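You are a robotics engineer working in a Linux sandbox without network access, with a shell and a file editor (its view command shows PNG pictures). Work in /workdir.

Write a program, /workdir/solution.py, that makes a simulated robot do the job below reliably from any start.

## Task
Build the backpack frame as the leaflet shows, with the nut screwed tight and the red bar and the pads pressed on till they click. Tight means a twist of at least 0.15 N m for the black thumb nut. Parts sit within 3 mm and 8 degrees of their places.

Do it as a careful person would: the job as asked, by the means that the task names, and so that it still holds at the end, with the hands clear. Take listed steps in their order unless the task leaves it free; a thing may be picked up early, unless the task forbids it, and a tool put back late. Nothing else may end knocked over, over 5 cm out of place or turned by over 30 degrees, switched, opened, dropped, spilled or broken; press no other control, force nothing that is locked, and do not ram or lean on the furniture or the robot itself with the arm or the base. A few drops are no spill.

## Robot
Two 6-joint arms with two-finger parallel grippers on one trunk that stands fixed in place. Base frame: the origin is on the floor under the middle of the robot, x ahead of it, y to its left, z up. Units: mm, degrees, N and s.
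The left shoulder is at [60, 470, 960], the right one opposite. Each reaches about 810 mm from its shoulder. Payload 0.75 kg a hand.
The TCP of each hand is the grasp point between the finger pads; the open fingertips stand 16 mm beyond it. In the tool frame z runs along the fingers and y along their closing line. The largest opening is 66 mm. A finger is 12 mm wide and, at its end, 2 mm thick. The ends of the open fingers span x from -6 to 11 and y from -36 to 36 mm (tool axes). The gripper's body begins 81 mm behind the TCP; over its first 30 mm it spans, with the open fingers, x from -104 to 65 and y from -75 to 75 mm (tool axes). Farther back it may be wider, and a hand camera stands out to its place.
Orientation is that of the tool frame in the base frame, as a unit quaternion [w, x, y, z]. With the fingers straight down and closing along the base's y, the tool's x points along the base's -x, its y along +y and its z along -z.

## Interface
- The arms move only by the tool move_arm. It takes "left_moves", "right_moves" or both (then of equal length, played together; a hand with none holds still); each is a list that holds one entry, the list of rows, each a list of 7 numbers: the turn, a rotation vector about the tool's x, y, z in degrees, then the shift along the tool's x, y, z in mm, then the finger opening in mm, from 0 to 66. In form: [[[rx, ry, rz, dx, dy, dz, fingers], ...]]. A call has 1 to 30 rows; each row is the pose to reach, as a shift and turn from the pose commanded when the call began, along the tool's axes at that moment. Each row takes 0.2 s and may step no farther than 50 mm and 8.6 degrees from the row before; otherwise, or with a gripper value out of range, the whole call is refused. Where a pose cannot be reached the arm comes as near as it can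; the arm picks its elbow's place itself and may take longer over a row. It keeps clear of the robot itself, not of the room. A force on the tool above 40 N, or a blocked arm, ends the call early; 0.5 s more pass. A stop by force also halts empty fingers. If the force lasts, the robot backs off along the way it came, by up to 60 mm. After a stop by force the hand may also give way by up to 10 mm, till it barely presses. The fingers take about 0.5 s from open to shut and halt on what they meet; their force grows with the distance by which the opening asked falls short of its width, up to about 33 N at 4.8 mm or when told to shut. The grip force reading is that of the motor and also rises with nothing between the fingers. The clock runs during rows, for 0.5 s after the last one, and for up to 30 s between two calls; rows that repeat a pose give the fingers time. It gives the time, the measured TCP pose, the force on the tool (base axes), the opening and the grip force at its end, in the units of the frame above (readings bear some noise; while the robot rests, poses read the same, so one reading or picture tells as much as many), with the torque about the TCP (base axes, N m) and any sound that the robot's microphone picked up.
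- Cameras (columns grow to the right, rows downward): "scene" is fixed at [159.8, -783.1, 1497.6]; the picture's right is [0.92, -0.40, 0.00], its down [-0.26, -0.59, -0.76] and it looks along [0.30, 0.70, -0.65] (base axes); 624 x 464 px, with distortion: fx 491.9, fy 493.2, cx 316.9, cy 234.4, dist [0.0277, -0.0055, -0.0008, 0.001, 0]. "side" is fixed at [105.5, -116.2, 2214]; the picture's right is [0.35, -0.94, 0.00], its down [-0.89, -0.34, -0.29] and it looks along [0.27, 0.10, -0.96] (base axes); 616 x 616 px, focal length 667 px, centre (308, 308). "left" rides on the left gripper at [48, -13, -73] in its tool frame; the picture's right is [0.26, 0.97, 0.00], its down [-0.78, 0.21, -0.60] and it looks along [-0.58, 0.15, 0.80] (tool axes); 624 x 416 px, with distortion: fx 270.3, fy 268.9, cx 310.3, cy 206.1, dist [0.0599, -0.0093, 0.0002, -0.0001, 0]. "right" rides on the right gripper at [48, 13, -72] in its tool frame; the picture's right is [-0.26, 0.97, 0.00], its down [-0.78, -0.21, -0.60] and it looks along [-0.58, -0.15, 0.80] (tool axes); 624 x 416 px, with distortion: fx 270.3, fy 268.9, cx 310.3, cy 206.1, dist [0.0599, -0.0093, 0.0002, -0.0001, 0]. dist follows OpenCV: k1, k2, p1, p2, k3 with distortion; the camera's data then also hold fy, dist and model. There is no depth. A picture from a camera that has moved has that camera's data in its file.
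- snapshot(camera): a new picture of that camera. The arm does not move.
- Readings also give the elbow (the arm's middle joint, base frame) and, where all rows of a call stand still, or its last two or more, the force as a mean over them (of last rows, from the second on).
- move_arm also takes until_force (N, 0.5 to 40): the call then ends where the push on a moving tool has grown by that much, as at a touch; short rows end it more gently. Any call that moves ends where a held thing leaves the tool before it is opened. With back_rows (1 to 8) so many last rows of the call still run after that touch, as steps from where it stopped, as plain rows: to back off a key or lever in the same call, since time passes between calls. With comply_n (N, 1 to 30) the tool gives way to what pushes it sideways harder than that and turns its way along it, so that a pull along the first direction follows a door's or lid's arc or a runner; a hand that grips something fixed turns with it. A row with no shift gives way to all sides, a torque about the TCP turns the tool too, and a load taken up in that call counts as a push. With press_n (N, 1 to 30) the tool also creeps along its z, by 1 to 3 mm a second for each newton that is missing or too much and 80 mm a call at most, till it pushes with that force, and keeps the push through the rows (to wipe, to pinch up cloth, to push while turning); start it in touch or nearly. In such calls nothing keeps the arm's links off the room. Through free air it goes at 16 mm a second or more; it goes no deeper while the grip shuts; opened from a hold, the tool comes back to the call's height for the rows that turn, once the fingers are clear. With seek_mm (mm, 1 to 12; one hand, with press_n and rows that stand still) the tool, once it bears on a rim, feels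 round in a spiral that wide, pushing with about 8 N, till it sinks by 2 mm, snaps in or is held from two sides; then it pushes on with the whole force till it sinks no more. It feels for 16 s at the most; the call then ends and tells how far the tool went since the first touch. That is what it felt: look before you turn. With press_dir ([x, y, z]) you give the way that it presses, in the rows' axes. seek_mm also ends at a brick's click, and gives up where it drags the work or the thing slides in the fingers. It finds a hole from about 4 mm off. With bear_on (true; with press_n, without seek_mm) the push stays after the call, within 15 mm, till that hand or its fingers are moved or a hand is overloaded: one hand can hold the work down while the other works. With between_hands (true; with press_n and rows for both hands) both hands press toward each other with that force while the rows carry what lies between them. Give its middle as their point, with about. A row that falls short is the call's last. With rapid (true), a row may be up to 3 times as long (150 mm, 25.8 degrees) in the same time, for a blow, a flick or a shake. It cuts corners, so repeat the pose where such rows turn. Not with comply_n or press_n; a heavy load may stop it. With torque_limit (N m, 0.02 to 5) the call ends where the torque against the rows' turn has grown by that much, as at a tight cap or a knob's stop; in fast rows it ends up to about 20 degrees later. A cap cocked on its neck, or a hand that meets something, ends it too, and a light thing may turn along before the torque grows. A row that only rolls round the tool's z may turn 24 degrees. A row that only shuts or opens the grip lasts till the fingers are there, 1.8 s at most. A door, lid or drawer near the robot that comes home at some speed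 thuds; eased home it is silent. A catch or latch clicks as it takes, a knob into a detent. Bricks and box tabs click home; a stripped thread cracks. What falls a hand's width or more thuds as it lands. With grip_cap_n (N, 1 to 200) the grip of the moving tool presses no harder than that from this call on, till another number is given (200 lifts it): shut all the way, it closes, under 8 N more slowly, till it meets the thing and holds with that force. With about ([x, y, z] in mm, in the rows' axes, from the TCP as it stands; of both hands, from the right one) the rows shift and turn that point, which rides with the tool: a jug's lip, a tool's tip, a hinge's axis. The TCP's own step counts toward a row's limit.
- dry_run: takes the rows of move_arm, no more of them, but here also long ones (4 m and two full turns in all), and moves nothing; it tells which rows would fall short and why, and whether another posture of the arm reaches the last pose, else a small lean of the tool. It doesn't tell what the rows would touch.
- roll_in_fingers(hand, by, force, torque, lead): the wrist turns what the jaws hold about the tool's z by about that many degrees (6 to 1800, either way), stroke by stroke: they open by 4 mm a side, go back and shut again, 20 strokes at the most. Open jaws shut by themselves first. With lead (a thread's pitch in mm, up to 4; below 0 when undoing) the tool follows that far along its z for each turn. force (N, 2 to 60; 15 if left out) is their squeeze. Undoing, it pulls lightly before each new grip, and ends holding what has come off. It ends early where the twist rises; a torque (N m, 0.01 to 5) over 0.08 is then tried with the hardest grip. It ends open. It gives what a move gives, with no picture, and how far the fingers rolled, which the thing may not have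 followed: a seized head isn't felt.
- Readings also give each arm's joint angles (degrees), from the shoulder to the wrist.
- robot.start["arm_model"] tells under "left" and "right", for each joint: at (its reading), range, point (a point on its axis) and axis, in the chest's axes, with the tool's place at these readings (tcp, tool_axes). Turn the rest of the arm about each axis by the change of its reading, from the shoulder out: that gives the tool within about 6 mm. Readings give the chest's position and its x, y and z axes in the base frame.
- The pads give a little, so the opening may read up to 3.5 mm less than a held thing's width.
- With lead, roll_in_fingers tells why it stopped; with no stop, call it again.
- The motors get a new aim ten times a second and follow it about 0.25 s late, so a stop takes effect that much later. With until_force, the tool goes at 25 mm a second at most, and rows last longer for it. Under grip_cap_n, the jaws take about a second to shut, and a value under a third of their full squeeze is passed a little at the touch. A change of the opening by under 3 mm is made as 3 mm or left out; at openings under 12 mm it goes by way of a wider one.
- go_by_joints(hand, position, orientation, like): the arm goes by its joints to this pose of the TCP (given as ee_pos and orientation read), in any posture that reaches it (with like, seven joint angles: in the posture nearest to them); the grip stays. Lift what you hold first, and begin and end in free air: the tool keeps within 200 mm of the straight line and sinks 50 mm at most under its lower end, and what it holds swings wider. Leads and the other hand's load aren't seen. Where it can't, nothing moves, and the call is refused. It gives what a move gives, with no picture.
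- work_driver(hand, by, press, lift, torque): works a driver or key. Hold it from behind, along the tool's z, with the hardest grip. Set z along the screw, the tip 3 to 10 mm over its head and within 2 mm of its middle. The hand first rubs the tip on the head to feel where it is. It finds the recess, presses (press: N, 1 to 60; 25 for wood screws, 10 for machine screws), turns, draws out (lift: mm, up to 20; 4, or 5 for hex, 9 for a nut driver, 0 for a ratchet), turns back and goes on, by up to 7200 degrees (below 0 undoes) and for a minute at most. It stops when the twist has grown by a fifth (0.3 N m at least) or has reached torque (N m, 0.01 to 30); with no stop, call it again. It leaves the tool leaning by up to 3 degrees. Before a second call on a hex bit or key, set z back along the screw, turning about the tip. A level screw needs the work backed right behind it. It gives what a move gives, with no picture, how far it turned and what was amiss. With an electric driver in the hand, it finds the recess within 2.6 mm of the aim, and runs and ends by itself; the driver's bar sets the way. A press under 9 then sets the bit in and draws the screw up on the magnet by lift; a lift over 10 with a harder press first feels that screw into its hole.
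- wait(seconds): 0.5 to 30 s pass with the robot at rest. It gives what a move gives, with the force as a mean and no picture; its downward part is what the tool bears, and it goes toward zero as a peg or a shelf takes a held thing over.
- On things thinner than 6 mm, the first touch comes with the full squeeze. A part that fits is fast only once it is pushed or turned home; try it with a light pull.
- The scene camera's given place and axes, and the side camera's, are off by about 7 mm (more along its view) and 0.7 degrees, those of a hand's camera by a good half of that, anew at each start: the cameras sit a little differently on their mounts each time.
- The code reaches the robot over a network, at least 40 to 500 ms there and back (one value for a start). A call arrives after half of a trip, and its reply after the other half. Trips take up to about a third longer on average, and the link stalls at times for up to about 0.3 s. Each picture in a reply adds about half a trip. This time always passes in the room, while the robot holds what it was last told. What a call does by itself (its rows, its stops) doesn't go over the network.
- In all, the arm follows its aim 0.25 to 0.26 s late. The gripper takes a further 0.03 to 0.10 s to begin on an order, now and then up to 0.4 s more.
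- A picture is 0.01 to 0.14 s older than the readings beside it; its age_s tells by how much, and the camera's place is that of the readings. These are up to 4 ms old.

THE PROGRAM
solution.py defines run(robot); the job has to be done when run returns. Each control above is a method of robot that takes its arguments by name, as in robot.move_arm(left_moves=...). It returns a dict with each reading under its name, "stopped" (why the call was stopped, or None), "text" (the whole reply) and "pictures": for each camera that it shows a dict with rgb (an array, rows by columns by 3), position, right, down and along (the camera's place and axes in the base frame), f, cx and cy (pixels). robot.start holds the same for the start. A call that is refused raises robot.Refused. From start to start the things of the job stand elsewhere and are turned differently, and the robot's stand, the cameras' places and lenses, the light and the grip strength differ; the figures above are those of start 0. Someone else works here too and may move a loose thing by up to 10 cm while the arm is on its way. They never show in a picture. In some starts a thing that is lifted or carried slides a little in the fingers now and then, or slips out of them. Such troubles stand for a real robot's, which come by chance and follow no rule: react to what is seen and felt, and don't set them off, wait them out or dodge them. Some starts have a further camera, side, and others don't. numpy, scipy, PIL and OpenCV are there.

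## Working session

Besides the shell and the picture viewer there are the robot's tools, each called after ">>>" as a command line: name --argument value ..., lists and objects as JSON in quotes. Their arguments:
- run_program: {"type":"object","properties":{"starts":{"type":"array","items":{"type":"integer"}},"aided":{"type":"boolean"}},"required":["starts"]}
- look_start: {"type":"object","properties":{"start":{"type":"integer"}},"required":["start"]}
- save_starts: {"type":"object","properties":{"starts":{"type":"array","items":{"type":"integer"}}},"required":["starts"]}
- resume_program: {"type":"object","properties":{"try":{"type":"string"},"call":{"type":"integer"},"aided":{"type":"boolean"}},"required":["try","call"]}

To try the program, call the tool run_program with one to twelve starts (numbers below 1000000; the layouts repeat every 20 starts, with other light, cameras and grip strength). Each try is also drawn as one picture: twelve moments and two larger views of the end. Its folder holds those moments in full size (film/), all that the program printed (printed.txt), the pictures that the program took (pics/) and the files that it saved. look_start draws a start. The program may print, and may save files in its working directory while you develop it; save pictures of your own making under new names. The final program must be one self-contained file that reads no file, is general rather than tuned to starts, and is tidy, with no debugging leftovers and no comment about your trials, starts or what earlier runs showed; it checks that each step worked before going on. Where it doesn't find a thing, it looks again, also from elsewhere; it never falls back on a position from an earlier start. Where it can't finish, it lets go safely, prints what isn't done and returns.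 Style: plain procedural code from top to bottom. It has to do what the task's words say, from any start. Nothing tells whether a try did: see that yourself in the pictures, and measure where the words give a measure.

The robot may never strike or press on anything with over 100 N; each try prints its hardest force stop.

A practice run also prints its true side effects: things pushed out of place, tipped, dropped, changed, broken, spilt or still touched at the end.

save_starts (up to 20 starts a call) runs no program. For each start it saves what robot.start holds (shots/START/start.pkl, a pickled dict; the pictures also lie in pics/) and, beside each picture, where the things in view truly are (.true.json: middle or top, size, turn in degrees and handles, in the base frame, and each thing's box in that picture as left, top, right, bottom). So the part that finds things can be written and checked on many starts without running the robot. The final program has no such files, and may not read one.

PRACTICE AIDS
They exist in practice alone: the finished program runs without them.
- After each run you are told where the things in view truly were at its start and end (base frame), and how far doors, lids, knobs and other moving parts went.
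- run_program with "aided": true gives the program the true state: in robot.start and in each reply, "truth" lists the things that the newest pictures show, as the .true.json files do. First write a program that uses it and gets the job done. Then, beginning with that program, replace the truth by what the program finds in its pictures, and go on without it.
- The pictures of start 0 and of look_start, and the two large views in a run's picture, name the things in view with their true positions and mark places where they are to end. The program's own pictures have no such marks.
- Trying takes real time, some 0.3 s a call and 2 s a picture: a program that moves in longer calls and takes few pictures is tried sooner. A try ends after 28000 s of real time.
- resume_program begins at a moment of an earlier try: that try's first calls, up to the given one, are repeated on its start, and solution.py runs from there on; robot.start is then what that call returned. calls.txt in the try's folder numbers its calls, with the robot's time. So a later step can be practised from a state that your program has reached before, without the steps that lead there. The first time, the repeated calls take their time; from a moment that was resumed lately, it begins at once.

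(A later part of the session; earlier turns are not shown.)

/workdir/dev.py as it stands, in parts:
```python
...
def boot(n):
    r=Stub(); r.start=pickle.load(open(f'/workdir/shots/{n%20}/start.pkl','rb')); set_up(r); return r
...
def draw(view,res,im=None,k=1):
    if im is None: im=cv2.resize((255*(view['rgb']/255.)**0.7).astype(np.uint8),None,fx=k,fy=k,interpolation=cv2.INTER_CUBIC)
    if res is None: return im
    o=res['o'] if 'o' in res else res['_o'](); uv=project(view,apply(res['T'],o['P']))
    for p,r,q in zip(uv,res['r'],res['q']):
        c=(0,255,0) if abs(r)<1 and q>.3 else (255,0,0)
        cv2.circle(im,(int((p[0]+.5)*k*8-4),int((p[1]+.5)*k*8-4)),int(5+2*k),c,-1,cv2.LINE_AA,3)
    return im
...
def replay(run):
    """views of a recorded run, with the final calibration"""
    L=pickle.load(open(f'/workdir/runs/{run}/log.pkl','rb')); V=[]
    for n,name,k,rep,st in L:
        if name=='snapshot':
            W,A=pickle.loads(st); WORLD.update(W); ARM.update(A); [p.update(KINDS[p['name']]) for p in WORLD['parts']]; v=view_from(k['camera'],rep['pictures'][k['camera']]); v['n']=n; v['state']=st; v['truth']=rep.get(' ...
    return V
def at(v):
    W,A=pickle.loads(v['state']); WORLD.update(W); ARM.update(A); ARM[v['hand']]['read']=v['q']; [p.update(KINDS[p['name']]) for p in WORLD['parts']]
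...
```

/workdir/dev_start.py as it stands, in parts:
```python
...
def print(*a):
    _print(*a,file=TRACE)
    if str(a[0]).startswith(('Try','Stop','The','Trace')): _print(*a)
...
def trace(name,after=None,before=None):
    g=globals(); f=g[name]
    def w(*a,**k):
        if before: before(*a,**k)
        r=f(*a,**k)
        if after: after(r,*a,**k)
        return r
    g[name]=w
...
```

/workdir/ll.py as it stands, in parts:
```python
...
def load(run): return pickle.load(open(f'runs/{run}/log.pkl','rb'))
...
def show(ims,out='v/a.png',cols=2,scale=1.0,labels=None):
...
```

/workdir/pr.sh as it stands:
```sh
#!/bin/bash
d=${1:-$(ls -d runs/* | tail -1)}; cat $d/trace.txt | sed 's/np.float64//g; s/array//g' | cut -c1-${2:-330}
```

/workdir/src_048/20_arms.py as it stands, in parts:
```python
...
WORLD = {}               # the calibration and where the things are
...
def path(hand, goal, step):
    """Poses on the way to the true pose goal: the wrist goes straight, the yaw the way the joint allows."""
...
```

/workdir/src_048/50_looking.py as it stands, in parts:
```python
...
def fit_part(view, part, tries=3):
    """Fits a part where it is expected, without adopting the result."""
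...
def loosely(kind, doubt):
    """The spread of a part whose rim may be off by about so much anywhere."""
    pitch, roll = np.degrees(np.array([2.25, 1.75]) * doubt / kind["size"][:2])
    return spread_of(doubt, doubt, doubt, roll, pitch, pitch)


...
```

```bash
cd /workdir && ls runs | tail -12 && ./pr.sh runs/048_start95 230 | awk 'NR<=400' | head -230
```

```text
045_start92
045_start93
046_start88
047_start88
048_start160
048_start161
048_start94
048_start95
048_start96
048_start97
048_start98
048_start99
  survey left 4 
     bar [ 592.0  385.8  748.5]/-0.8/0.7 0.96 
     plate [ 588.4  470.7  755.7]/-0.7/0.7 0.96 
     lumbar pad [ 408.4  381.0  748.5]/89.2/2.6 0.82 
     shoulder pad [ 456.2  474.9  748.8]/89.2/2.5 0.94 
     shoulder pad [ 378.9  470.1  751.5]/163.0/31.3 0.79 
     nut [ 507.0  333.8  746.8]/0.2/30.6 0.81
  survey right 4 
     stay [ 539.9 -281.0  754.1]/155.5/0.4 0.82 
     stay [ 525.4 -344.7  746.4]/155.2/0.8 0.93
==== stay
checkpoint job0 43 t 106.2
  slide [520.0 130.0 -90.0] [ 510.0  110.0 -100.0] 3
   46 sheet True 324 0.96 [ 0.9  2.0  1.9  0.3 -0.2  0.1] -> [521.3 129.3 742.9 -90.0] [520, 130, 755]/-90/0
   50 grip miss [ 0.9  1.0  0.2] open 32 lean 0 w 19.2 q5 60
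   55 sheet True 327 1.00 [ 0.0 -0.3 -0.6 -0.2 -0.0 -0.3] -> [511.5 113.9 742.9 -99.7] [511, 114, 755]/-100/0
   59 again stay 88 0.75 [ 0.1 -0.8 -1.0 -0.0  1.2  0.0] 11.0 [ 549.8 -286.3  752.9]/-24.5/0.8 | [551, -286, 761]/66/90 [526, -340, 761]/66/90
   61 again stay 103 0.86 [ 0.6  0.3  1.7  0.0 -0.4  0.0] 1.8 [ 550.4 -286.3  754.5]/-24.5/0.4 | [551, -286, 761]/66/90 [526, -340, 761]/66/90
   63 again stay 91 0.99 [ 0.2 -0.1  0.0 -0.0  0.1  0.1] 0.2 [ 550.6 -286.5  754.6]/-24.4/0.5 | [551, -286, 761]/66/90 [526, -340, 761]/66/90
   68 grip miss [ 0.6  1.0  0.3] open 30 lean 20 w 8.5 q5 84
   72 held True 55 1.00 [-1.4  0.1 -1.2  0.0  0.9 -0.1] X [-83.8   0.1  51.3] [-20.5  -0.0] w 8.5 | 
   78 held True 55 0.98 [ 0.2  0.1 -0.4 -0.0  0.0  0.1] X [-83.8   0.2  51.7] [-20.5  -0.0] w 8.5 | 
   79 sheet True 329 0.98 [ 0.1 -0.0 -0.0 -0.1 -0.0 -0.1] -> [511.2 113.9 742.8 -99.9] [511, 114, 755]/-100/0
   79 stay 37 0.86 [-0.6 -0.1  0.5 -0.0 -0.4 -0.0] [ 46.0 -61.6   8.6] [296.0 -61.0   9.8] F [-5.8 -3.7  2.3]
   82 sheet True 330 0.98 [ 0.1 -0.0 -0.0 -0.0 -0.0 -0.0] -> [511.3 113.9 742.8 -99.9] [511, 114, 755]/-100/0
   82 stay 35 0.84 [ 0.1 -0.3 -1.0 -0.0 -0.3  0.0] [ -4.5 -62.8   4.1] [245.5 -62.2   6.1] F [-5.1 -5.6  1.7]
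   84 sheet True 330 0.98 [ 0.0 -0.1 -0.0 -0.0 -0.0 -0.0] -> [511.3 113.9 742.8 -99.9] [511, 114, 755]/-100/0
   84 stay 46 0.85 [-0.1  0.0 -0.0  0.0 -0.2  0.0] [-52.0 -62.8   3.9] [198.0 -62.5   6.0] F [-6.2 -6.6  2.7]
   86 sheet True 326 0.97 [ 0.0 -0.0 -0.0 -0.0 -0.0  0.0] -> [511.4 113.9 742.8 -99.9] [511, 114, 755]/-100/0
   86 stay 63 0.88 [ 0.7 -0.1  0.3 -0.0  0.0 -0.3] [-98.5 -61.3   5.5] [151.5 -62.8   6.7] F [-8.4 -9.0  1.3]
   88 sheet True 330 0.96 [-3.1 -0.2 -0.0 -0.0 -0.0 -0.4] -> [ 511.7  116.9  742.8 -100.3] [511, 118, 755]/-100/0
   88 stay 60 0.87 [ 0.0 -0.3 -0.0 -0.0 -0.2  0.2] [-135.9  -63.2    4.1] [114.1 -60.1   5.7] F [-2.5 -3.1  2.1]
   88 release [-10.9 -61.7  -0.1]/-179.3/0.5
   93 sheet True 292 0.97 [-0.0 -0.5 -0.1 -0.0 -0.0 -0.0] -> [ 511.3  117.0  742.8 -100.3] [511, 118, 755]/-100/0
   93 again stay 71 0.99 [ 1.2 -0.2 -1.2  0.0  0.4 -0.2] 1.7 [ 453.4  139.8  741.6]/80.2/0.8 | [453, 140, 749]/170/90 [526, -341, 761]/66/90
==== stay
checkpoint job1 93 t 201.8
  slide [ 511.3  117.0 -100.3] [ 461.3  127.0 -125.3] 6
   98 sheet True 327 0.97 [-0.1 -0.2 -0.1 -0.0  0.0  0.0] -> [ 511.2  117.1  742.8 -100.3] [511, 118, 755]/-100/0
   101 grip miss [ 2.3  1.8  0.3] open 32 lean 0 w 19.2 q5 71
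   106 sheet True 317 0.99 [-0.7 -1.3 -0.2 -0.0  0.0  0.3] -> [ 464.7  126.8  742.8 -124.6] [465, 127, 755]/-125/0
   110 again stay 112 0.95 [-2.8  2.3  1.6  0.0  2.5  0.2] 3.9 [ 523.9 -341.7  748.0]/-24.6/3.3 | [420, 172, 749]/146/90 [526, -341, 761]/66/90
   112 again stay 86 0.99 [ 0.6  2.1  3.0  0.0  0.3  0.6] 3.8 [ 525.4 -340.2  750.9]/-24.0/3.6 | [420, 172, 749]/146/90 [526, -341, 761]/66/90
   117 grip miss [ 1.2 -0.1  0.4] open 30 lean 20 w 8.5 q5 86
   121 held True 55 0.97 [-0.9 -0.9  1.0  0.0 -0.9 -0.6] X [-80.8  -0.9  56.0] [-22.4   0.0] w 8.5 | 
   124 held True 56 0.98 [ 0.0 -0.5 -2.3 -0.0  1.0 -0.3] X [-79.9  -1.5  58.1] [-23.3  -0.0] w 8.5 | 
   125 sheet True 322 0.99 [ 0.3  0.2  0.0  0.1  0.0 -0.1] -> [ 464.5  126.7  742.8 -124.7] [465, 127, 755]/-125/0
   125 stay 30 0.67 [-0.0  0.7 -0.0  0.0 -0.2 -0.7] [ 44.3  63.3   5.0] [ 294.2   60.2   10.7] F [-3.7 -3.5  3.6]
   130 sheet True 319 0.98 [-0.3  0.4  0.1  0.0  0.0  0.2] -> [ 464.8  126.8  742.8 -124.5] [465, 127, 755]/-125/0
   130 stay 32 0.75 [ 0.6 -0.8 -0.8 -0.0  0.0 -0.1] [-4.9 62.7  4.0] [ 245.1   61.6    6.4] F [-5.3 -5.8  2.1]
   132 sheet True 320 0.98 [-0.1  0.1  0.1  0.0  0.0  0.0] -> [ 464.8  126.9  742.9 -124.5] [465, 127, 755]/-125/0
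   132 stay 31 0.57 [ 0.1 -1.0  0.1 -0.0 -0.1  0.2] [-52.0  62.6   4.7] [ 198.0   62.2    7.0] F [-6.0 -6.0  2.7]
   134 sheet True 317 0.98 [-0.0  0.0 -0.0  0.0  0.0  0.0] -> [ 464.8  126.9  742.9 -124.5] [465, 127, 755]/-125/0
   134 stay 35 0.50 [ 0.0 -1.2  0.2 -0.0 -0.1 -0.1] [-98.8  61.5   7.8] [ 151.2   61.5    7.8] F [-7.5 -8.1  2.7]
   136 sheet True 308 0.95 [ 0.1  0.1  0.2  0.0 -0.0  0.0] -> [ 464.8  126.9  742.9 -124.5] [465, 127, 755]/-125/0
   136 stay 33 0.48 [-0.0 -3.1  0.5 -0.0 -0.1 -0.5] [-139.5   62.4    6.7] [ 110.5   62.8    9.0] F [ -9.8 -10.1   4.4]
   136 release [-14.5  62.5   2.8]/-179.9/0.6
   140 sheet True 221 0.97 [-0.9 -0.2  1.1 -0.0  0.2 -0.1] -> [ 464.8  127.3  742.9 -124.6] [465, 127, 755]/-125/0
   140 again stay 68 0.99 [ 2.6 -0.0  3.7 -0.0  2.0  1.1] 4.6 [ 526.0  105.6  749.3]/56.7/2.6 | [420, 172, 749]/146/90 [524, 105, 764]/147/90
Trying again: the stay is not home in its pocket
   143 again stay 79 0.99 [-1.8  0.8  0.9  0.0  0.7 -0.0] 2.2 [ 524.4  104.5  750.2]/56.7/3.2 | [420, 172, 749]/146/90 [524, 105, 764]/147/90
   145 again stay 93 0.99 [-0.3  1.5  2.0  0.0 -0.3  0.9] 2.5 [ 523.2  105.1  752.2]/57.6/3.0 | [420, 172, 749]/146/90 [524, 105, 764]/147/90
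   150 grip miss [ 0.6  2.0  0.2] open 30 lean 20 w 8.5 q5 -10
   154 held True 52 0.99 [-0.7 -1.0  0.9  0.0  0.8 -0.7] X [-85.3  -1.0  50.1] [-21.1  -0.0] w 8.5 | 
   158 held True 51 0.99 [ 0.3 -0.1 -1.3 -0.0  0.3 -0.0] X [-85.2  -1.1  51.3] [-21.4  -0.0] w 8.5 | 
   159 sheet True 335 0.98 [ 0.3  0.0  0.1  0.1  0.0  0.1] -> [ 464.5  127.1  742.9 -124.5] [465, 127, 755]/-125/0
   159 stay 32 0.80 [-0.0  0.1  0.1  0.0 -0.1 -0.5] [ 44.8  63.0   7.3] [ 294.8   60.1   11.9] F [-4.3 -3.7  3.4]
   163 sheet True 314 0.98 [-22.3  -0.6   0.3   0.0  -0.0   4.3] -> [ 476.6  145.9  743.0 -120.2] [477, 146, 755]/-120/0
   163 stay 39 0.83 [ 0.2  0.1 -0.4  0.0 -0.2  0.1] [ 22.8  60.6   4.2] [ 272.1   42.4    7.3] F [-6.6 -6.7  1.7]
Trying again: the stay missed its loop
  slide [ 476.6  145.9 -120.2] [ 456.6  135.9 -125.2] 3
   170 sheet True 329 0.98 [-0.4 -0.1 -0.2 -0.0  0.0 -0.0] -> [ 476.7  146.1  742.9 -120.3] [477, 146, 755]/-120/0
   173 grip miss [ 0.8  1.5  0.2] open 32 lean 0 w 19.2 q5 95
   178 sheet True 322 0.99 [-0.5 -0.3 -0.3 -0.1  0.0  0.1] -> [ 459.0  137.3  742.9 -124.7] [459, 137, 755]/-125/0
   183 held True 51 1.00 [-0.9 -0.5 -1.1 -0.0  1.4  0.2] X [-84.0  -1.5  52.2] [-22.4  -0.0] w 8.5 | 
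   186 held True 49 0.98 [ 0.3 -0.2 -1.2 -0.0  0.4 -0.0] X [-83.8  -1.7  53.5] [-22.7  -0.0] w 8.5 | 
   187 sheet True 331 0.99 [ 0.4  0.4 -0.2  0.0  0.0  0.0] -> [ 459.0  136.7  742.9 -124.7] [459, 137, 755]/-125/0
   187 stay 28 0.66 [-0.0  0.2  0.0  0.0 -0.1 -0.5] [ 44.4  62.2   6.4] [ 294.3   59.9   12.2] F [-3.6 -3.4  4.0]
   194 sheet True 313 0.98 [-21.4  -0.6   0.0   0.1   0.0   3.8] -> [ 470.5  154.7  742.9 -120.9] [471, 155, 755]/-121/0
   194 stay 34 0.75 [ 0.3  0.0 -0.8  0.0 -0.4 -0.3] [ 23.1  63.0   2.3] [ 272.3   44.3    6.5] F [-5.3 -5.9  2.8]
Trying again: the stay missed its loop
  slide [ 470.5  154.7 -120.9] [ 460.5  134.7 -125.9] 3
   201 sheet True 330 0.98 [-0.1 -0.2 -0.1 -0.0  0.0  0.0] -> [ 470.4  154.8  742.9 -120.9] [471, 155, 755]/-121/0
   204 grip miss [ 0.4  0.9  0.3] open 32 lean 0 w 19.2 q5 96
   209 sheet True 321 0.99 [-0.5  0.2 -0.3 -0.1  0.1  0.1] -> [ 462.5  136.2  742.9 -125.7] [463, 136, 755]/-126/0
   214 held True 49 1.00 [-1.0 -0.8 -1.6 -0.0  1.9  0.4] X [-82.2  -2.3  55.3] [-24.1  -0.1] w 8.5 | 
   218 held True 48 0.95 [ 0.4  0.2  0.5 -0.0 -0.5  0.1] X [-82.8  -2.2  55.0] [-23.6  -0.1] w 8.5 | 
   219 sheet True 332 0.99 [ 0.0  0.2  0.3  0.0 -0.0  0.0] -> [ 462.7  136.1  743.0 -125.7] [463, 136, 755]/-126/0
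   219 stay 25 0.62 [-0.0  0.2  0.1  0.0 -0.1 -0.5] [ 44.5  62.4  11.1] [ 294.5   61.1   12.0] F [-2.8 -2.7  3.4]
   223 sheet True 331 0.98 [ 0.1 -0.1 -0.1  0.0 -0.0 -0.0] -> [ 462.5  136.1  743.0 -125.7] [463, 136, 755]/-126/0
   223 stay 27 0.65 [ 0.4  0.1 -0.9  0.0 -0.3 -0.2] [-4.8 63.4  4.0] [ 245.1   62.1    7.1] F [-6.0 -5.6  2.0]
   225 sheet True 331 0.98 [ 0.1 -0.1  0.2 -0.0 -0.0  0.0] -> [ 462.4  136.2  743.0 -125.7] [463, 136, 755]/-126/0
   225 stay 34 0.63 [ 0.2 -0.3 -0.2 -0.0 -0.1  0.3] [-52.8  61.6   5.7] [ 197.2   63.0    6.7] F [-6.4 -6.3  2.5]
   227 sheet True 330 0.98 [-0.0  0.0  0.1  0.0 -0.0  0.0] -> [ 462.5  136.2  743.0 -125.7] [463, 136, 755]/-126/0
   227 stay 33 0.48 [ 0.3 -1.2 -0.3 -0.0 -0.3 -0.3] [-98.0  62.6   7.4] [ 152.0   62.3    8.0] F [-6.4 -8.4  4.3]
   229 sheet True 318 0.93 [ 0.0  0.1  0.1  0.0 -0.0  0.0] -> [ 462.5  136.2  743.0 -125.7] [463, 136, 755]/-126/0
   229 stay 33 0.50 [ 0.7 -3.8 -0.7 -0.0 -0.5 -0.5] [-139.6   62.7    5.4] [ 110.3   62.1    7.3] F [ -9.8 -11.2   4.7]
   229 release [-14.6  62.4   1.4]/179.9/0.5
   233 sheet True 216 0.95 [-0.2  0.0 -0.1 -0.0 -0.1 -0.2] -> [ 462.8  136.5  743.0 -125.9] [463, 136, 755]/-126/0
   233 again stay 71 1.00 [ 2.6  0.6  4.1 -0.0  2.2  1.2] 4.9 [ 522.8  114.0  748.3]/55.3/2.7 | [419, 182, 749]/144/90 [521, 114, 764]/146/90
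Trying again: the stay is not home in its pocket
   237 again stay 78 0.99 [-1.3  0.8  1.3  0.0  0.8  0.1] 2.0 [ 521.5  113.5  749.6]/55.4/3.5 | [419, 182, 749]/144/90 [521, 114, 764]/146/90
   239 again stay 91 0.99 [-0.8  1.7  2.2  0.0 -0.4  0.9] 2.9 [ 519.9  113.9  751.8]/56.3/3.1 | [419, 182, 749]/144/90 [521, 114, 764]/146/90
   245 grip miss [ 1.3  2.1  0.4] open 30 lean 20 w 8.5 q5 -7
   249 held True 49 0.98 [-0.8 -0.5  2.8  0.0  0.0 -0.5] X [-86.9  -0.5  48.2] [-20.3  -0.0] w 8.5 | 
   255 held True 51 1.00 [ 0.2  0.1 -0.8 -0.0  0.2  0.1] X [-86.8  -0.4  49.0] [-20.5  -0.0] w 8.5 | 
   256 sheet True 335 0.99 [ 0.7  0.1  0.0  0.0 -0.0  0.2] -> [ 462.4  136.0  743.0 -125.7] [463, 136, 755]/-126/0
   256 stay 36 0.90 [-0.0 -0.1  0.2 -0.0 -0.2 -0.6] [ 45.0  62.0   7.4] [ 294.9   59.5   12.4] F [-4.0 -4.4  2.4]
   259 sheet True 333 0.98 [-0.3  0.2 -0.2  0.0  0.0  0.0] -> [ 462.7  136.2  743.0 -125.7] [463, 136, 755]/-126/0
   259 stay 32 0.78 [-0.4  0.1  0.4 -0.0 -0.3  0.1] [-2.6 62.0  4.9] [ 247.4   61.6    8.8] F [-3.6 -6.0  2.1]
   261 sheet True 332 0.98 [ 0.0  0.1 -0.2  0.0  0.0 -0.0] -> [ 462.6  136.2  743.0 -125.7] [463, 136, 755]/-126/0
   261 stay 44 0.81 [ 0.1 -0.3 -0.4 -0.0 -0.4  0.5] [-51.4  61.5   4.8] [ 198.6   64.2    6.7] F [-6.3 -6.9  2.0]
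   263 sheet True 319 0.98 [-18.3  -1.6  -0.1   0.0   0.0   0.4] -> [ 471.9  151.9  743.0 -125.3] [472, 152, 755]/-125/0
   263 stay 65 0.92 [ 0.5 -0.0 -0.3  0.0 -0.2  0.2] [-78.6  63.1   3.7] [ 171.3   62.9    7.5] F [-7.6 -9.4  3.1]
   265 sheet True 312 0.96 [-2.5  0.0 -0.1  0.0  0.0  0.3] -> [ 473.2  153.9  743.0 -125.0] [473, 154, 755]/-125/0
   265 stay 68 0.89 [-0.1 -0.0  0.3 -0.0 -0.1  0.1] [-135.8   63.5    4.0] [ 114.2   61.4    7.0] F [-11.4 -13.7   2.9]
   265 release [-10.8  62.5   0.5]/179.5/0.7
   269 sheet True 220 0.97 [-0.8 -0.3 -0.1 -0.0  0.0 -0.1] -> [ 473.4  154.6  742.9 -125.1] [473, 154, 755]/-125/0
   269 again stay 63 1.00 [ 1.4  0.3 -1.3  0.0  0.2 -0.0] 2.0 [ 531.1  128.2  742.2]/54.5/0.9 | [429, 199, 749]/145/90 [531, 128, 749]/145/90
==== bar
checkpoint job2 269 t 547.5
   274 again bar 115 0.77 [-0.4 -0.0 -1.9  0.5  0.6 -0.0] 2.2 [ 592.6  386.0  746.4]/-0.8/0.1 | [592, 386, 756]/-91/0
   278 grip miss [ 1.0  1.9  0.3] open 50 lean 0 w 32.6 q5 -10
   280 held True 153 0.99 [ 0.4  0.1 -0.4 -0.3 -0.1  0.2] X [  2.7   0.1  19.2] [ 0.2  0.3] w 32.6 | [592, 385, 799]/-91/0
   282 sheet True 113 0.91 [ 0.1  0.1  0.4  0.0  0.1  0.0] -> [ 473.2  154.4  743.0 -125.1] [473, 154, 755]/-125/0
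   282 held True 154 0.99 [ 0.0  0.0 -0.1  0.1  0.0 -0.0] X [  2.7   0.1  19.3] [ 0.2  0.2] w 32.6 | [402, 54, 798]/-125/0
      off [-0.5 -0.8 45.6  0.2  0.2 -0.2]
   286 sheet True 86 0.82 [ 0.1 -0.1  0.3  0.0  0.1 -0.1] -> [ 473.0  154.4  743.0 -125.1] [473, 154, 755]/-125/0
   286 held True 156 1.00 [-0.1 -0.0  0.1 -0.1  0.1  0.0] X [  2.8   0.1  19.1] [ 0.1  0.3] w 32.6 | [403, 54, 769]/-125/0
      off [ 0.4  0.2 16.9 -0.1 -0.1 -0.1]
   291 lowered [-0.1  0.4 -0.2  0.2  0.1 -0.0] F [-0.7  1.2  4.1] q5 -18
   < 293 move_arm ['heard: snap'] w 32.6 65.5
   293 release [121.7  -0.0  -1.0]/90.1/0.2
==== plate
checkpoint job3 295 t 605.8
   298 again plate 160 1.00 [ 0.0  0.2  0.2  0.8 -0.1 -0.0] 0.3 [ 588.5  470.9  755.9]/-0.7/0.3 | [588, 471, 758]/-91/0
   302 grip miss [ 0.5  0.9  0.3] open 64 lean 0 w 46.8 q5 -1
   304 held True 167 0.97 [ 0.0  0.0 -0.2 -1.2 -0.2  0.0] X [  3.7   0.0  12.0] [ 0.2  1.2] w 46.8 | [589, 470, 797]/-91/1
   307 sheet True 90 0.82 [-0.5 -0.3 -0.3 -0.0 -0.0  0.1] -> [ 473.1  155.0  742.9 -125.1] [473, 154, 755]/-125/0
   307 held True 162 0.96 [ 0.1  0.1 -2.6  0.8  0.1  0.0] X [  3.6   0.1  14.6] [ 0.1  0.4] w 46.8 | [523, 220, 791]/-125/1
      off [ 2.9  0.9 31.7  0.9  0.2 -0.2]
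   310 sheet True 94 0.75 [ 0.3  0.2 -0.1  0.0 -0.0  0.0] -> [ 473.1  154.7  742.9 -125.0] [473, 154, 755]/-125/0
   310 held True 163 0.97 [-0.0  0.0  0.0 -0.0  0.0  0.0] X [  3.6   0.1  14.6] [ 0.1  0.4] w 46.8 | [521, 222, 778]/-125/0
      off [-0.5  0.7 19.6 -0.4  0.2 -0.2]
   313 sheet True 91 0.73 [ 0.0 -0.1  0.0  0.0 -0.0  0.0] -> [ 473.0  154.8  742.9 -125.0] [473, 154, 755]/-125/0
   313 held True 168 0.99 [ 0.0  0.0  0.0  0.1  0.0  0.0] X [  3.6   0.1  14.6] [ 0.1  0.4] w 46.8 | [521, 221, 768]/-125/0
      off [ 0.5 -0.3  9.4  0.1  0.1 -0.0]
   316 lowered [-0.0  0.2  0.4  0.3  0.0  0.0] F [ 2.2  0.2  6.2] q5 4
   316 release [-82.2  -0.0  13.4]/90.0/0.3
   320 sheet True 137 0.86 [ 0.0 -0.0 -0.3 -0.0 -0.0 -0.2] -> [ 473.0  154.8  742.8 -125.2] [473, 154, 755]/-125/0
   320 seated 137 1.00 [-0.4 -0.1  0.4  0.4  0.4  0.2] [-0.4  0.2  0.8  0.6  0.4  0.2] | [520, 221, 759]/-125/0
==== nut
checkpoint job4 320 t 650.8
   323 again nut 28 0.75 [-0.0 -0.2 -0.4 -0.4 -1.1 -0.0] 0.4 [ 507.0  333.9  746.4]/-0.4/30.3 | [507, 331, 752]/-144/31
   329 grip miss [ 0.6  0.2  0.3] open 41 lean 30 w 24.3 q5 46
   331 held True 31 0.85 [ 0.1  0.2 -0.9 -0.5  3.5  0.0] X [  1.4   0.2  22.0] [-3.5  0.5] w 24.3 | [506, 331, 800]/-143/31
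   333 sheet True 122 0.82 [ 0.5 -0.0  0.0 -0.0  0.0 -0.1] -> [ 472.7  154.5  742.9 -125.3] [473, 154, 755]/-125/0
   333 held True 33 0.88 [ 0.2  0.1  0.0  0.7 -1.6 -0.0] X [  1.2   0.3  22.0] [-1.8 -0.2] w 24.3 | [519, 222, 795]/-174/1
      off [ 0.6 -1.3 26.2 -0.0  1.7  0.2]
   336 sheet True 182 0.87 [ 0.2 -0.2  0.2 -0.1 -0.1  0.1] -> [ 472.8  154.5  742.9 -125.3] [473, 154, 755]/-125/0
   336 held True 30 0.87 [-0.6 -0.2  0.6 -0.5 -0.0 -0.0] X [  1.8   0.1  21.3] [-1.8  0.3] w 24.3 | [520, 221, 783]/43/1
      off [-1.1 -0.1 15.0 -0.3  1.8 -0.2]
   339 lowered [-0.3  0.0  7.6 -0.4  1.6  0.0] F [-0.4  1.5  8.0] q5 -122
   340 sheet True 177 0.87 [-0.1 -0.0 -0.0 -0.0 -0.0  0.1] -> [ 472.9  154.6  742.9 -125.1] [473, 154, 755]/-125/0
   340 held True 27 0.87 [ 0.0  0.0 -0.1 -0.2  0.1 -0.0] X [  1.7   0.1  21.4] [-1.9  0.5] w 23.9 | [520, 221, 775]/62/0
      off [   0.3    0.3    7.6    1.9    1.5 -143.1]
   344 turned False  q5 140 tcp [-81.3  -0.2  46.7]
   348 sheet True 171 0.87 [ 0.2  0.4  0.0 -0.0 -0.0 -0.2] -> [ 473.1  154.1  742.9 -125.3] [473, 154, 755]/-125/0
   348 seated 35 0.82 [-0.4 -0.1 -0.6  0.0  0.0 -0.0] [-0.3 -0.1  6.9  0.0 -0.0  0.0] | [521, 221, 775]/159/0
   353 grip miss [ 1.0  1.7  0.3] open 44 lean 0 w 23.6 q5 -122
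   357 turned False  q5 140 tcp [-80.7  -1.9  40.7]
   361 sheet True 170 0.87 [ 0.7 -0.9  0.2 -0.0 -0.1  0.1] -> [ 472.2  154.1  742.9 -125.2] [472, 154, 755]/-125/0
   361 seated 38 0.87 [-0.2 -0.3 -0.6 -0.0 -0.0 -0.0] [-0.4 -0.2  6.4 -0.0 -0.1 -0.0] | [519, 221, 774]/-100/0
   365 grip miss [ 0.9  1.6  0.2] open 44 lean 0 w 24.2 q5 -122
   369 turned False  q5 139 tcp [-80.5  -1.4  40.2]
   373 sheet True 172 0.86 [ 0.2 -0.2  0.0 -0.1  0.0  0.1] -> [ 472.1  153.9  742.9 -125.1] [472, 153, 755]/-125/0
   373 seated 34 0.86 [-0.1 -0.0 -1.0  0.0  0.0  0.0] [-0.5 -0.3  5.4  0.0 -0.1  0.0] | [519, 221, 773]/0/0
   377 grip miss [ 0.6  1.5  0.3] open 44 lean 0 w 24.4 q5 -122
   381 turned False  q5 139 tcp [-80.1  -1.3  39.7]
   385 sheet True 170 0.87 [ 0.5  0.2  0.1 -0.0 -0.0  0.0] -> [ 472.1  153.4  742.9 -125.1] [472, 153, 755]/-125/0
   385 seated 31 0.82 [ 0.1 -0.0 -0.9  0.0  0.0 -0.0] [-0.4 -0.3  4.5  0.0 -0.0  0.0] | [519, 220, 772]/99/0
   390 grip miss [ 0.2  0.2  0.1] open 44 lean 0 w 23.9 q5 -122
   394 turned False  q5 139 tcp [-81.1  -1.1  39.8]
   398 sheet True 173 0.87 [-0.1 -0.0 -0.1 -0.0  0.0 -0.1] -> [ 472.2  153.4  742.9 -125.2] [472, 153, 755]/-125/0
   398 seated 31 0.79 [ 0.0  0.0 -1.2  0.0  0.0  0.0] [-0.4 -0.3  3.3  0.0 -0.0  0.0] | [519, 220, 771]/-164/0
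   402 grip miss [ 0.9  2.3  0.3] open 44 lean 0 w 23.6 q5 -121
   406 turned False  q5 140 tcp [-80.9  -1.5  36.7]
   410 sheet True 172 0.86 [ 0.5 -0.4 -0.2 -0.0 -0.0  0.0] -> [ 471.7  153.2  742.8 -125.2] [472, 153, 755]/-125/0
   410 seated 33 0.85 [-0.0  0.2 -1.4  0.0  0.0  0.0] [-0.4 -0.2  2.0  0.0 -0.0  0.0] | [519, 220, 770]/-63/0
   415 grip miss [ 0.3  0.4  0.1] open 44 lean 0 w 24.2 q5 -122
   430 turned False -0.03 0.01 0.02 0.03 -0.03 q5 138 tcp [-80.8  -1.4  38.1]
   434 sheet True 173 0.86 [ 0.2 -0.4  0.1 -0.0 -0.0 -0.0] -> [ 471.4  153.2  742.8 -125.2] [472, 153, 755]/-125/0
   434 seated 31 0.82 [ 0.1 -0.1 -0.4  0.0  0.0 -0.0] [-0.4 -0.3  1.6  0.0 -0.0  0.0] | [519, 220, 769]/39/0
   438 grip miss [ 1.0  2.2  0.3] open 44 lean 0 w 24.4 q5 -122
   453 turned False 0.05 0.03 0.03 -0.04 0.00 q5 138 tcp [-80.4  -1.2  36.5]
   457 sheet True 172 0.86 [ 0.4  0.1  0.2 -0.1 -0.0  0.3] -> [ 471.4  152.9  742.9 -124.9] [471, 152, 755]/-125/0
   457 seated 32 0.84 [ 0.0  0.0 -0.7  0.0  0.0 -0.0] [-0.4 -0.3  0.9  0.0 -0.0  0.0] | [518, 220, 768]/140/0
   463 grip miss [ 1.1  0.6  0.3] open 44 lean 0 w 24.3 q5 -122
   472 turned True -0.02 0.06 0.17 -0.02 0.46 q5 5 tcp [-81.8  -0.1  36.4]
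   476 sheet True 176 0.85 [ 0.3  0.3  0.1 -0.1 -0.0 -0.2] -> [ 471.6  152.4  742.9 -125.1] [471, 152, 755]/-125/0
   476 seated 30 0.88 [-0.2 -0.0 -0.3  0.0  0.0 -0.0] [-0.5 -0.3  0.6  0.1 -0.0  0.0] | [519, 220, 768]/43/0
   481 grip miss [ 0.9  1.3  0.2] open 44 lean 0 w 24.3 q5 -122
   485 turned True -0.01 -0.01 0.02 0.07 0.48 q5 -105 tcp [-82.4  -1.4  37.6]
==== lumbar pad
checkpoint job5 487 t 970.0
   490 again lumbar pad 79 0.86 [ 0.7  1.3 -0.9  2.9  0.2 -0.0] 1.7 [ 407.2  381.7  747.6]/89.2/0.3 | [407, 381, 759]/-1/0
   493 grip miss [ 0.8  1.2  0.2] open 62 lean 0 w 45.1 q5 75
   495 held True 185 0.94 [ 0.1 -0.4 -1.1  0.0  0.6  0.1] X [  3.8   0.4  21.6] [ 0.7  0.0] w 45.1 | [407, 381, 801]/-1/0
   497 sheet True 100 0.98 [ 0.3 -1.7 -0.2 -0.1 -0.0  0.1] -> [ 470.5  153.0  742.9 -125.0] [470, 153, 755]/-125/0
   497 held True 150 0.76 [ 0.1  0.1  0.3 -0.1 -0.3  0.1] X [  3.8   0.4  21.3] [ 0.4 -0.1] w 45.1 | [482, 165, 802]/55/1
      off [-1.6  1.1 47.2 -0.1 -0.6 -0.2]
   501 sheet True 105 0.95 [-0.3 -0.2  0.1  0.0  0.0 -0.1] -> [ 470.5  153.3  742.9 -125.2] [470, 153, 755]/-125/0
   501 held True 132 0.68 [-0.1 -0.0 -0.1 -0.2  0.0  0.1] X [  3.8   0.4  21.4] [ 0.4 -0.3] w 45.1 | [481, 167, 768]/55/0
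      off [-0.6 -0.0 13.5 -0.3  0.2  0.2]
   503 lowered [-0.5 -0.0  1.3 -0.0  0.2 -0.0] F [ 0.0  1.5  6.4] q5 -2
   < 504 move_arm ['heard: snap'] w 45.1 65.5
   504 release [-18.3  -0.0   0.2]/-90.0/0.1
==== shoulder pad
checkpoint job6 506 t 1009.3
   509 again shoulder pad 68 0.92 [ 1.3  0.5 -0.6 -0.6 -0.7 -0.1] 1.5 [ 455.7  476.2  748.2]/89.1/1.9 | [457, 475, 757]/-91/0 [377, 466, 757]/163/0
   512 grip miss [ 1.1  1.6  0.1] open 48 lean 0 w 31.1 q5 89
   514 held True 135 0.95 [-0.5 -0.4 -1.5 -0.8  0.9  0.1] X [  4.0   0.4  20.7] [ 0.6 -0.8] w 31.1 | [456, 475, 798]/-91/0 [377, 466, 757]/163/0
   516 sheet True 102 0.97 [ 0.2  0.1 -0.3 -0.0  0.0 -0.1] -> [ 470.5  153.0  742.8 -125.3] [470, 153, 755]/-125/0
   516 held True 120 0.86 [ 0.1  0.1 -3.3 -0.5 -0.2  0.1] X [  4.1   0.4  24.0] [ 0.4 -1.2] w 31.1 | [455, 86, 796]/-125/1 [377, 466, 757]/163/0
      off [-0.9  0.8 43.0 -0.4 -0.3  0.1]
   518 sheet True 105 0.96 [-0.0  0.2 -0.1 -0.0  0.0 -0.1] -> [ 470.7  152.9  742.8 -125.4] [470, 153, 755]/-125/0
   518 held True 113 0.81 [-0.0 -0.1 -0.1  0.0 -0.0  0.4] X [  4.0   0.5  24.1] [ 0.4 -1.2] w 31.1 | [456, 86, 764]/-125/1 [377, 466, 757]/163/0
      off [-0.1  0.3 11.3  0.0  0.1  0.5]
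   526 lowered [ 0.0 -0.8  2.0  0.0 -0.1  0.0] F [-1.9  1.3  4.0] q5 79
   < 528 move_arm ['heard: snap'] w 31.1 65.5
```

```bash
cd /workdir && cat > t.py <<'E'
exec(open('dev.py').read())
boot(95)
V=replay('048_start95')
ims=[];lab=[]
for v in V:
    if v['n'] in (110,112,124,125,218,255):
        at(v)
        ps=[p for p in WORLD['parts'] if p['name']=='stay' and p['state']!='fitted']
        p=ps[0]
        p['spread']=p['spread']+loosely(p,1)
        f=fit_part(v,p)
        print(v['n'],f['met'],f['share'],f['x'])
        ims.append(draw(v,f,k=2)[100:832,300:1000]); lab.append(v['n'])
ll.show(ims,cols=3,labels=lab,scale=0.9)
E
python t.py
```

```text
110 110.27448820364586 0.9253653214932277 [-2.31  2.13 -0.18  0.03  1.70  0.27]
112 86.25423112361457 0.985772895634019 [ 0.57  2.18  2.64  0.05  0.12  0.56]
124 55.06661265155657 0.952241285399959 [ 0.15 -0.02 -0.19  0.00 -0.05  0.00]
125 32.85675623252126 0.7029894311351653 [ 0.01  0.55  0.04  0.01 -0.30 -0.51]
218 47.45869885967672 0.9571666913084762 [ 0.27  0.01 -0.15  0.00 -0.10  0.03]
255 51.330182338166395 0.9964477001980975 [ 0.18  0.27 -0.21  0.00 -0.01  0.16]
```

View /workdir/v/a.png

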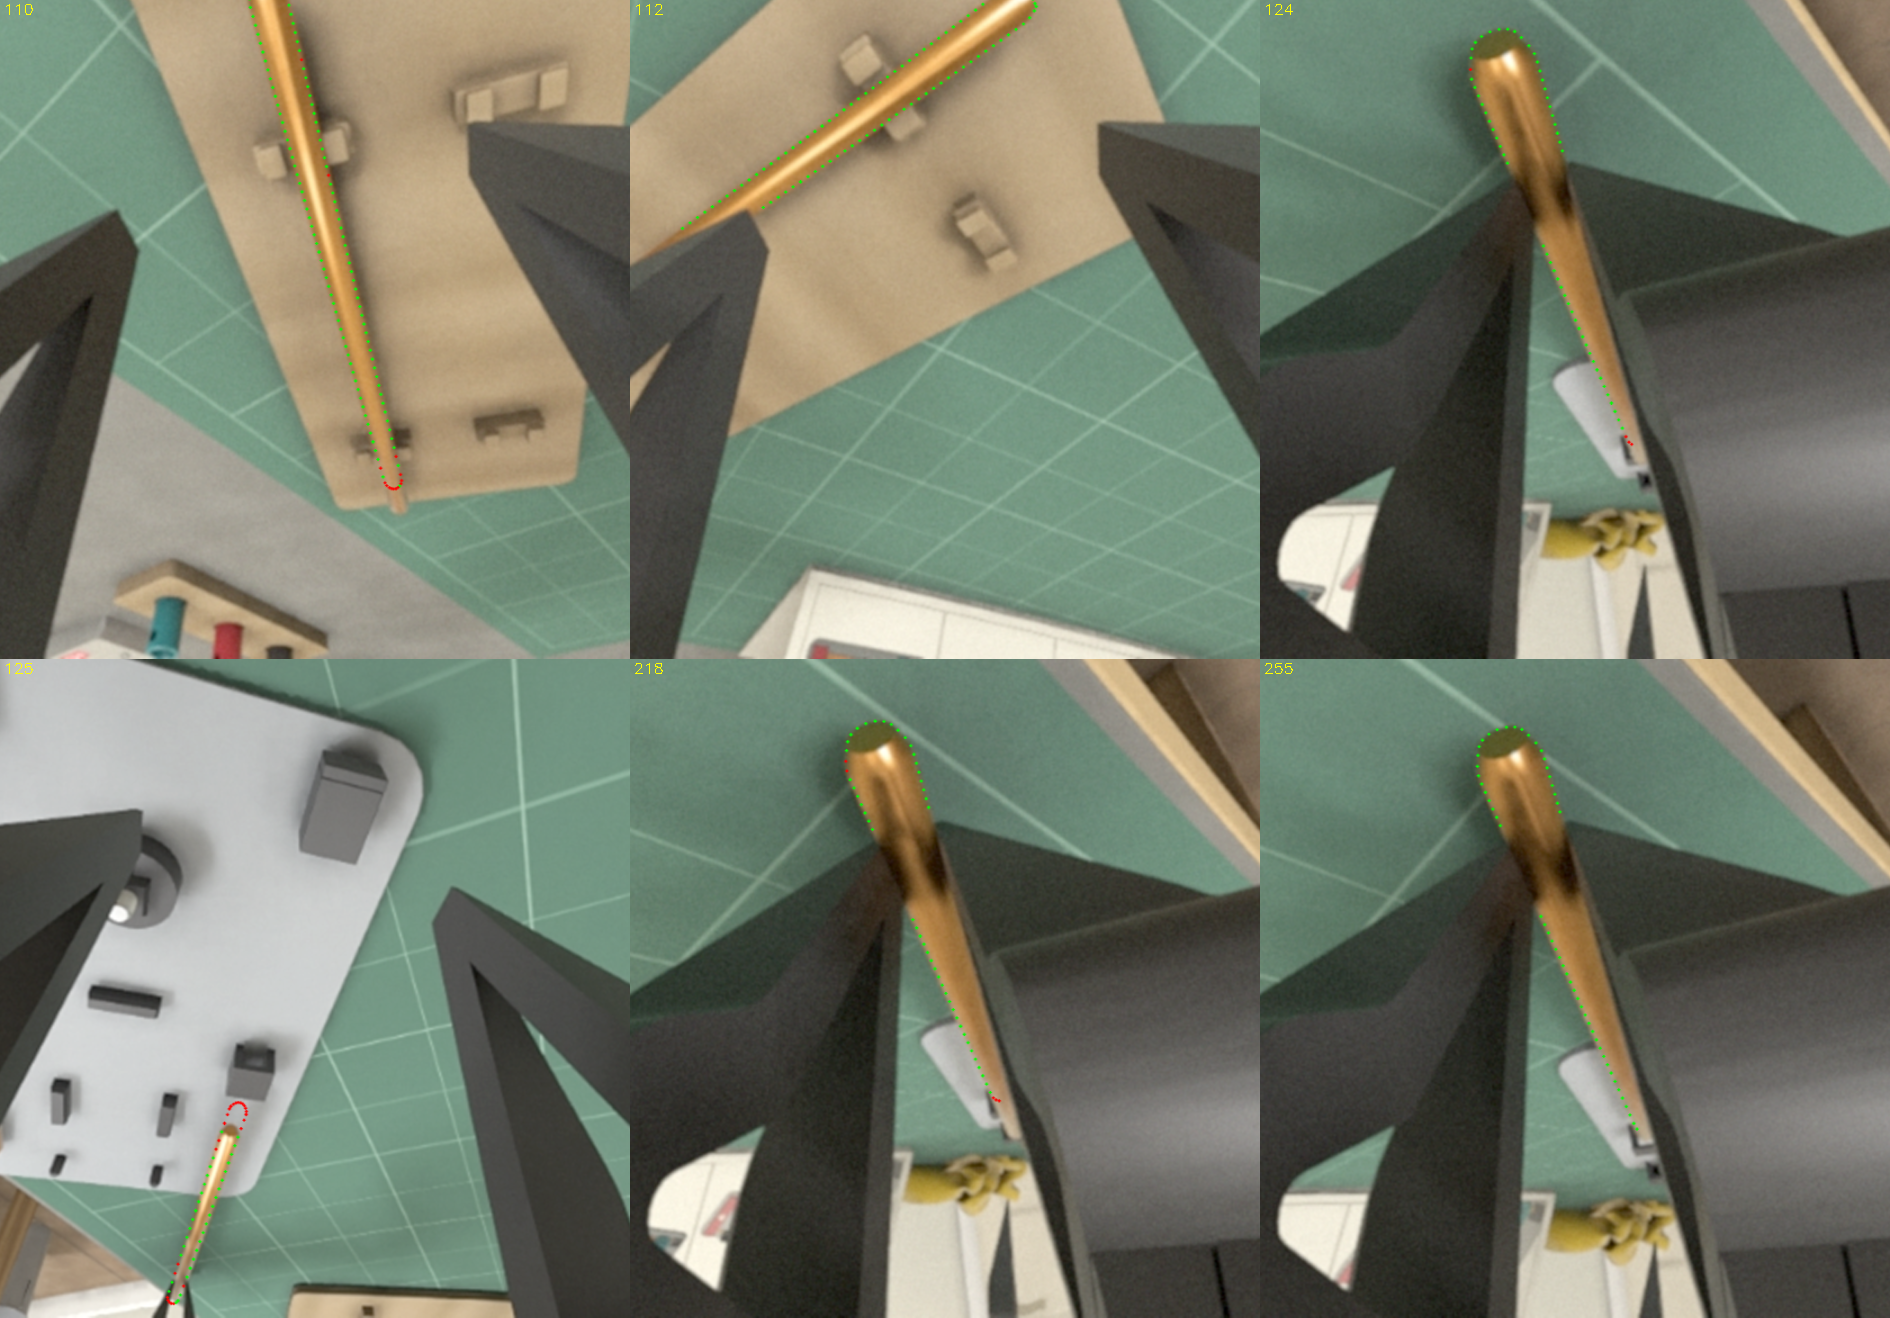

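```bash
cd /workdir && cat t4.py; ls runs | sed 's/_.*//' | uniq -c | tr '\n' ' '; du -sh runs; df -h . | tail -1; python - <<'E'
import pickle
L=pickle.load(open('runs/048_start95/log.pkl','rb'))
for e in L:
    if e[0]==125: print([t for t in e[3]['truth'] if 'stay' in t['name']])
E
```

```text
import glob,re,numpy as np
for d in sorted(glob.glob('runs/0[2-4]*')):
    try: L=open(d+'/trace.txt').read().split('\n')
    except: continue
    out=[];prev=None
    for i,l in enumerate(L):
        m=re.match(r'\s+\d+ stay (?:\d+ [\d.]+ \[.*?\]|none) \[(.*?)\] \[(.*?)\]',l)
        if m:
            tip=np.array(m[1].split(),float)
            if prev is not None and prev>35 and tip[0]<35:
                s=re.search(r'\[(.*?)\]',L[i-1]); out.append('%.0f(%s)'%(tip[0],s[1].split()[0] if s else '?'))
            prev=tip[0]
    if out: print(d[5:],*out)
      1 002       1 003       1 004       3 005       1 006       1 007       1 008       2 009       2 010       1 011       1 012       1 013       1 014       1 015       1 016       1 017       1 018       1 019       1 020       1 021       1 022       3 023       8 024      12 025       1 026       1 027       8 028       1 032       1 033       8 034       8 035       1 036       1 037       1 038       8 039       1 040       1 041       8 042       1 043       1 044       8 045       1 046       1 047       8 048 9.2G	runs
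/dev/vda        252G   12G   70G  15% /
[{'name': 'frame stay', 'centre': [420.0, 172.0, 749.0], 'size': [10.0, 10.0, 250.0], 'yaw': 146.0, 'tilt': 90, 'foot_top_z': [743.0, 755.0]}, {'name': 'frame stay', 'centre': [419.0, -46.0, 757.0], 'size': [10.0, 10.0, 250.0], 'yaw': 145.0, 'tilt': 88, 'foot_top_z': [745.0, 769.0]}, {'name': 'stay board', 'centre': [538.0, -314.0, 750.0], 'size': [130.0, 290.0, 20.0], 'yaw': -114.0, 'tilt': 0, 'foot_top_z': [740.0, 760.0]}]
```

```bash
cd /workdir && cat > t11a.py <<'E'
# collect stay sequences
exec(open('dev.py').read())
import os,re
out=[]
for d in sorted(glob.glob('runs/0[34]*')):
    run=d[5:]
    if run[:3] not in ('034','035','039','042','045','048') or not os.path.exists(d+'/log.pkl'): continue
    tr=open(d+'/trace.txt').read()
    ev={}
    for m in re.finditer(r'^\s+(\d+) (again stay|stay|held|grip|release)',tr,re.M): ev.setdefault(int(m[1]),[]).append(m[2])
    L=pickle.load(open(d+'/log.pkl','rb'))
    seq=[]
    for n,name,k,rep,st in L:
        W,A=pickle.loads(st)
        e=ev.get(n,[])
        held=A['right']['holds']
        if 'again stay' in e or 'stay' in e or ('held' in e and k['camera']=='right'):
            seq.append(dict(n=n,e=e,cam=k['camera'],pic=rep['pictures'][k['camera']],st=st,truth=[t for t in rep.get('truth') or [] if t['name']=='frame stay'],held=bool(held)))
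    out.append((run,seq))
pickle.dump(out,open('stayseq.pkl','wb'))
print(len(out),sum(len(s) for r,s in out))
E
python t11a.py; ls -la stayseq.pkl; free -g
```

```text
48 1010
-rw-r--r-- 1 agent agent 819616410 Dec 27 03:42 stayseq.pkl
               total        used        free      shared  buff/cache   available
Mem:               3           0           1           0           2           3
Swap:              0           0           0
```

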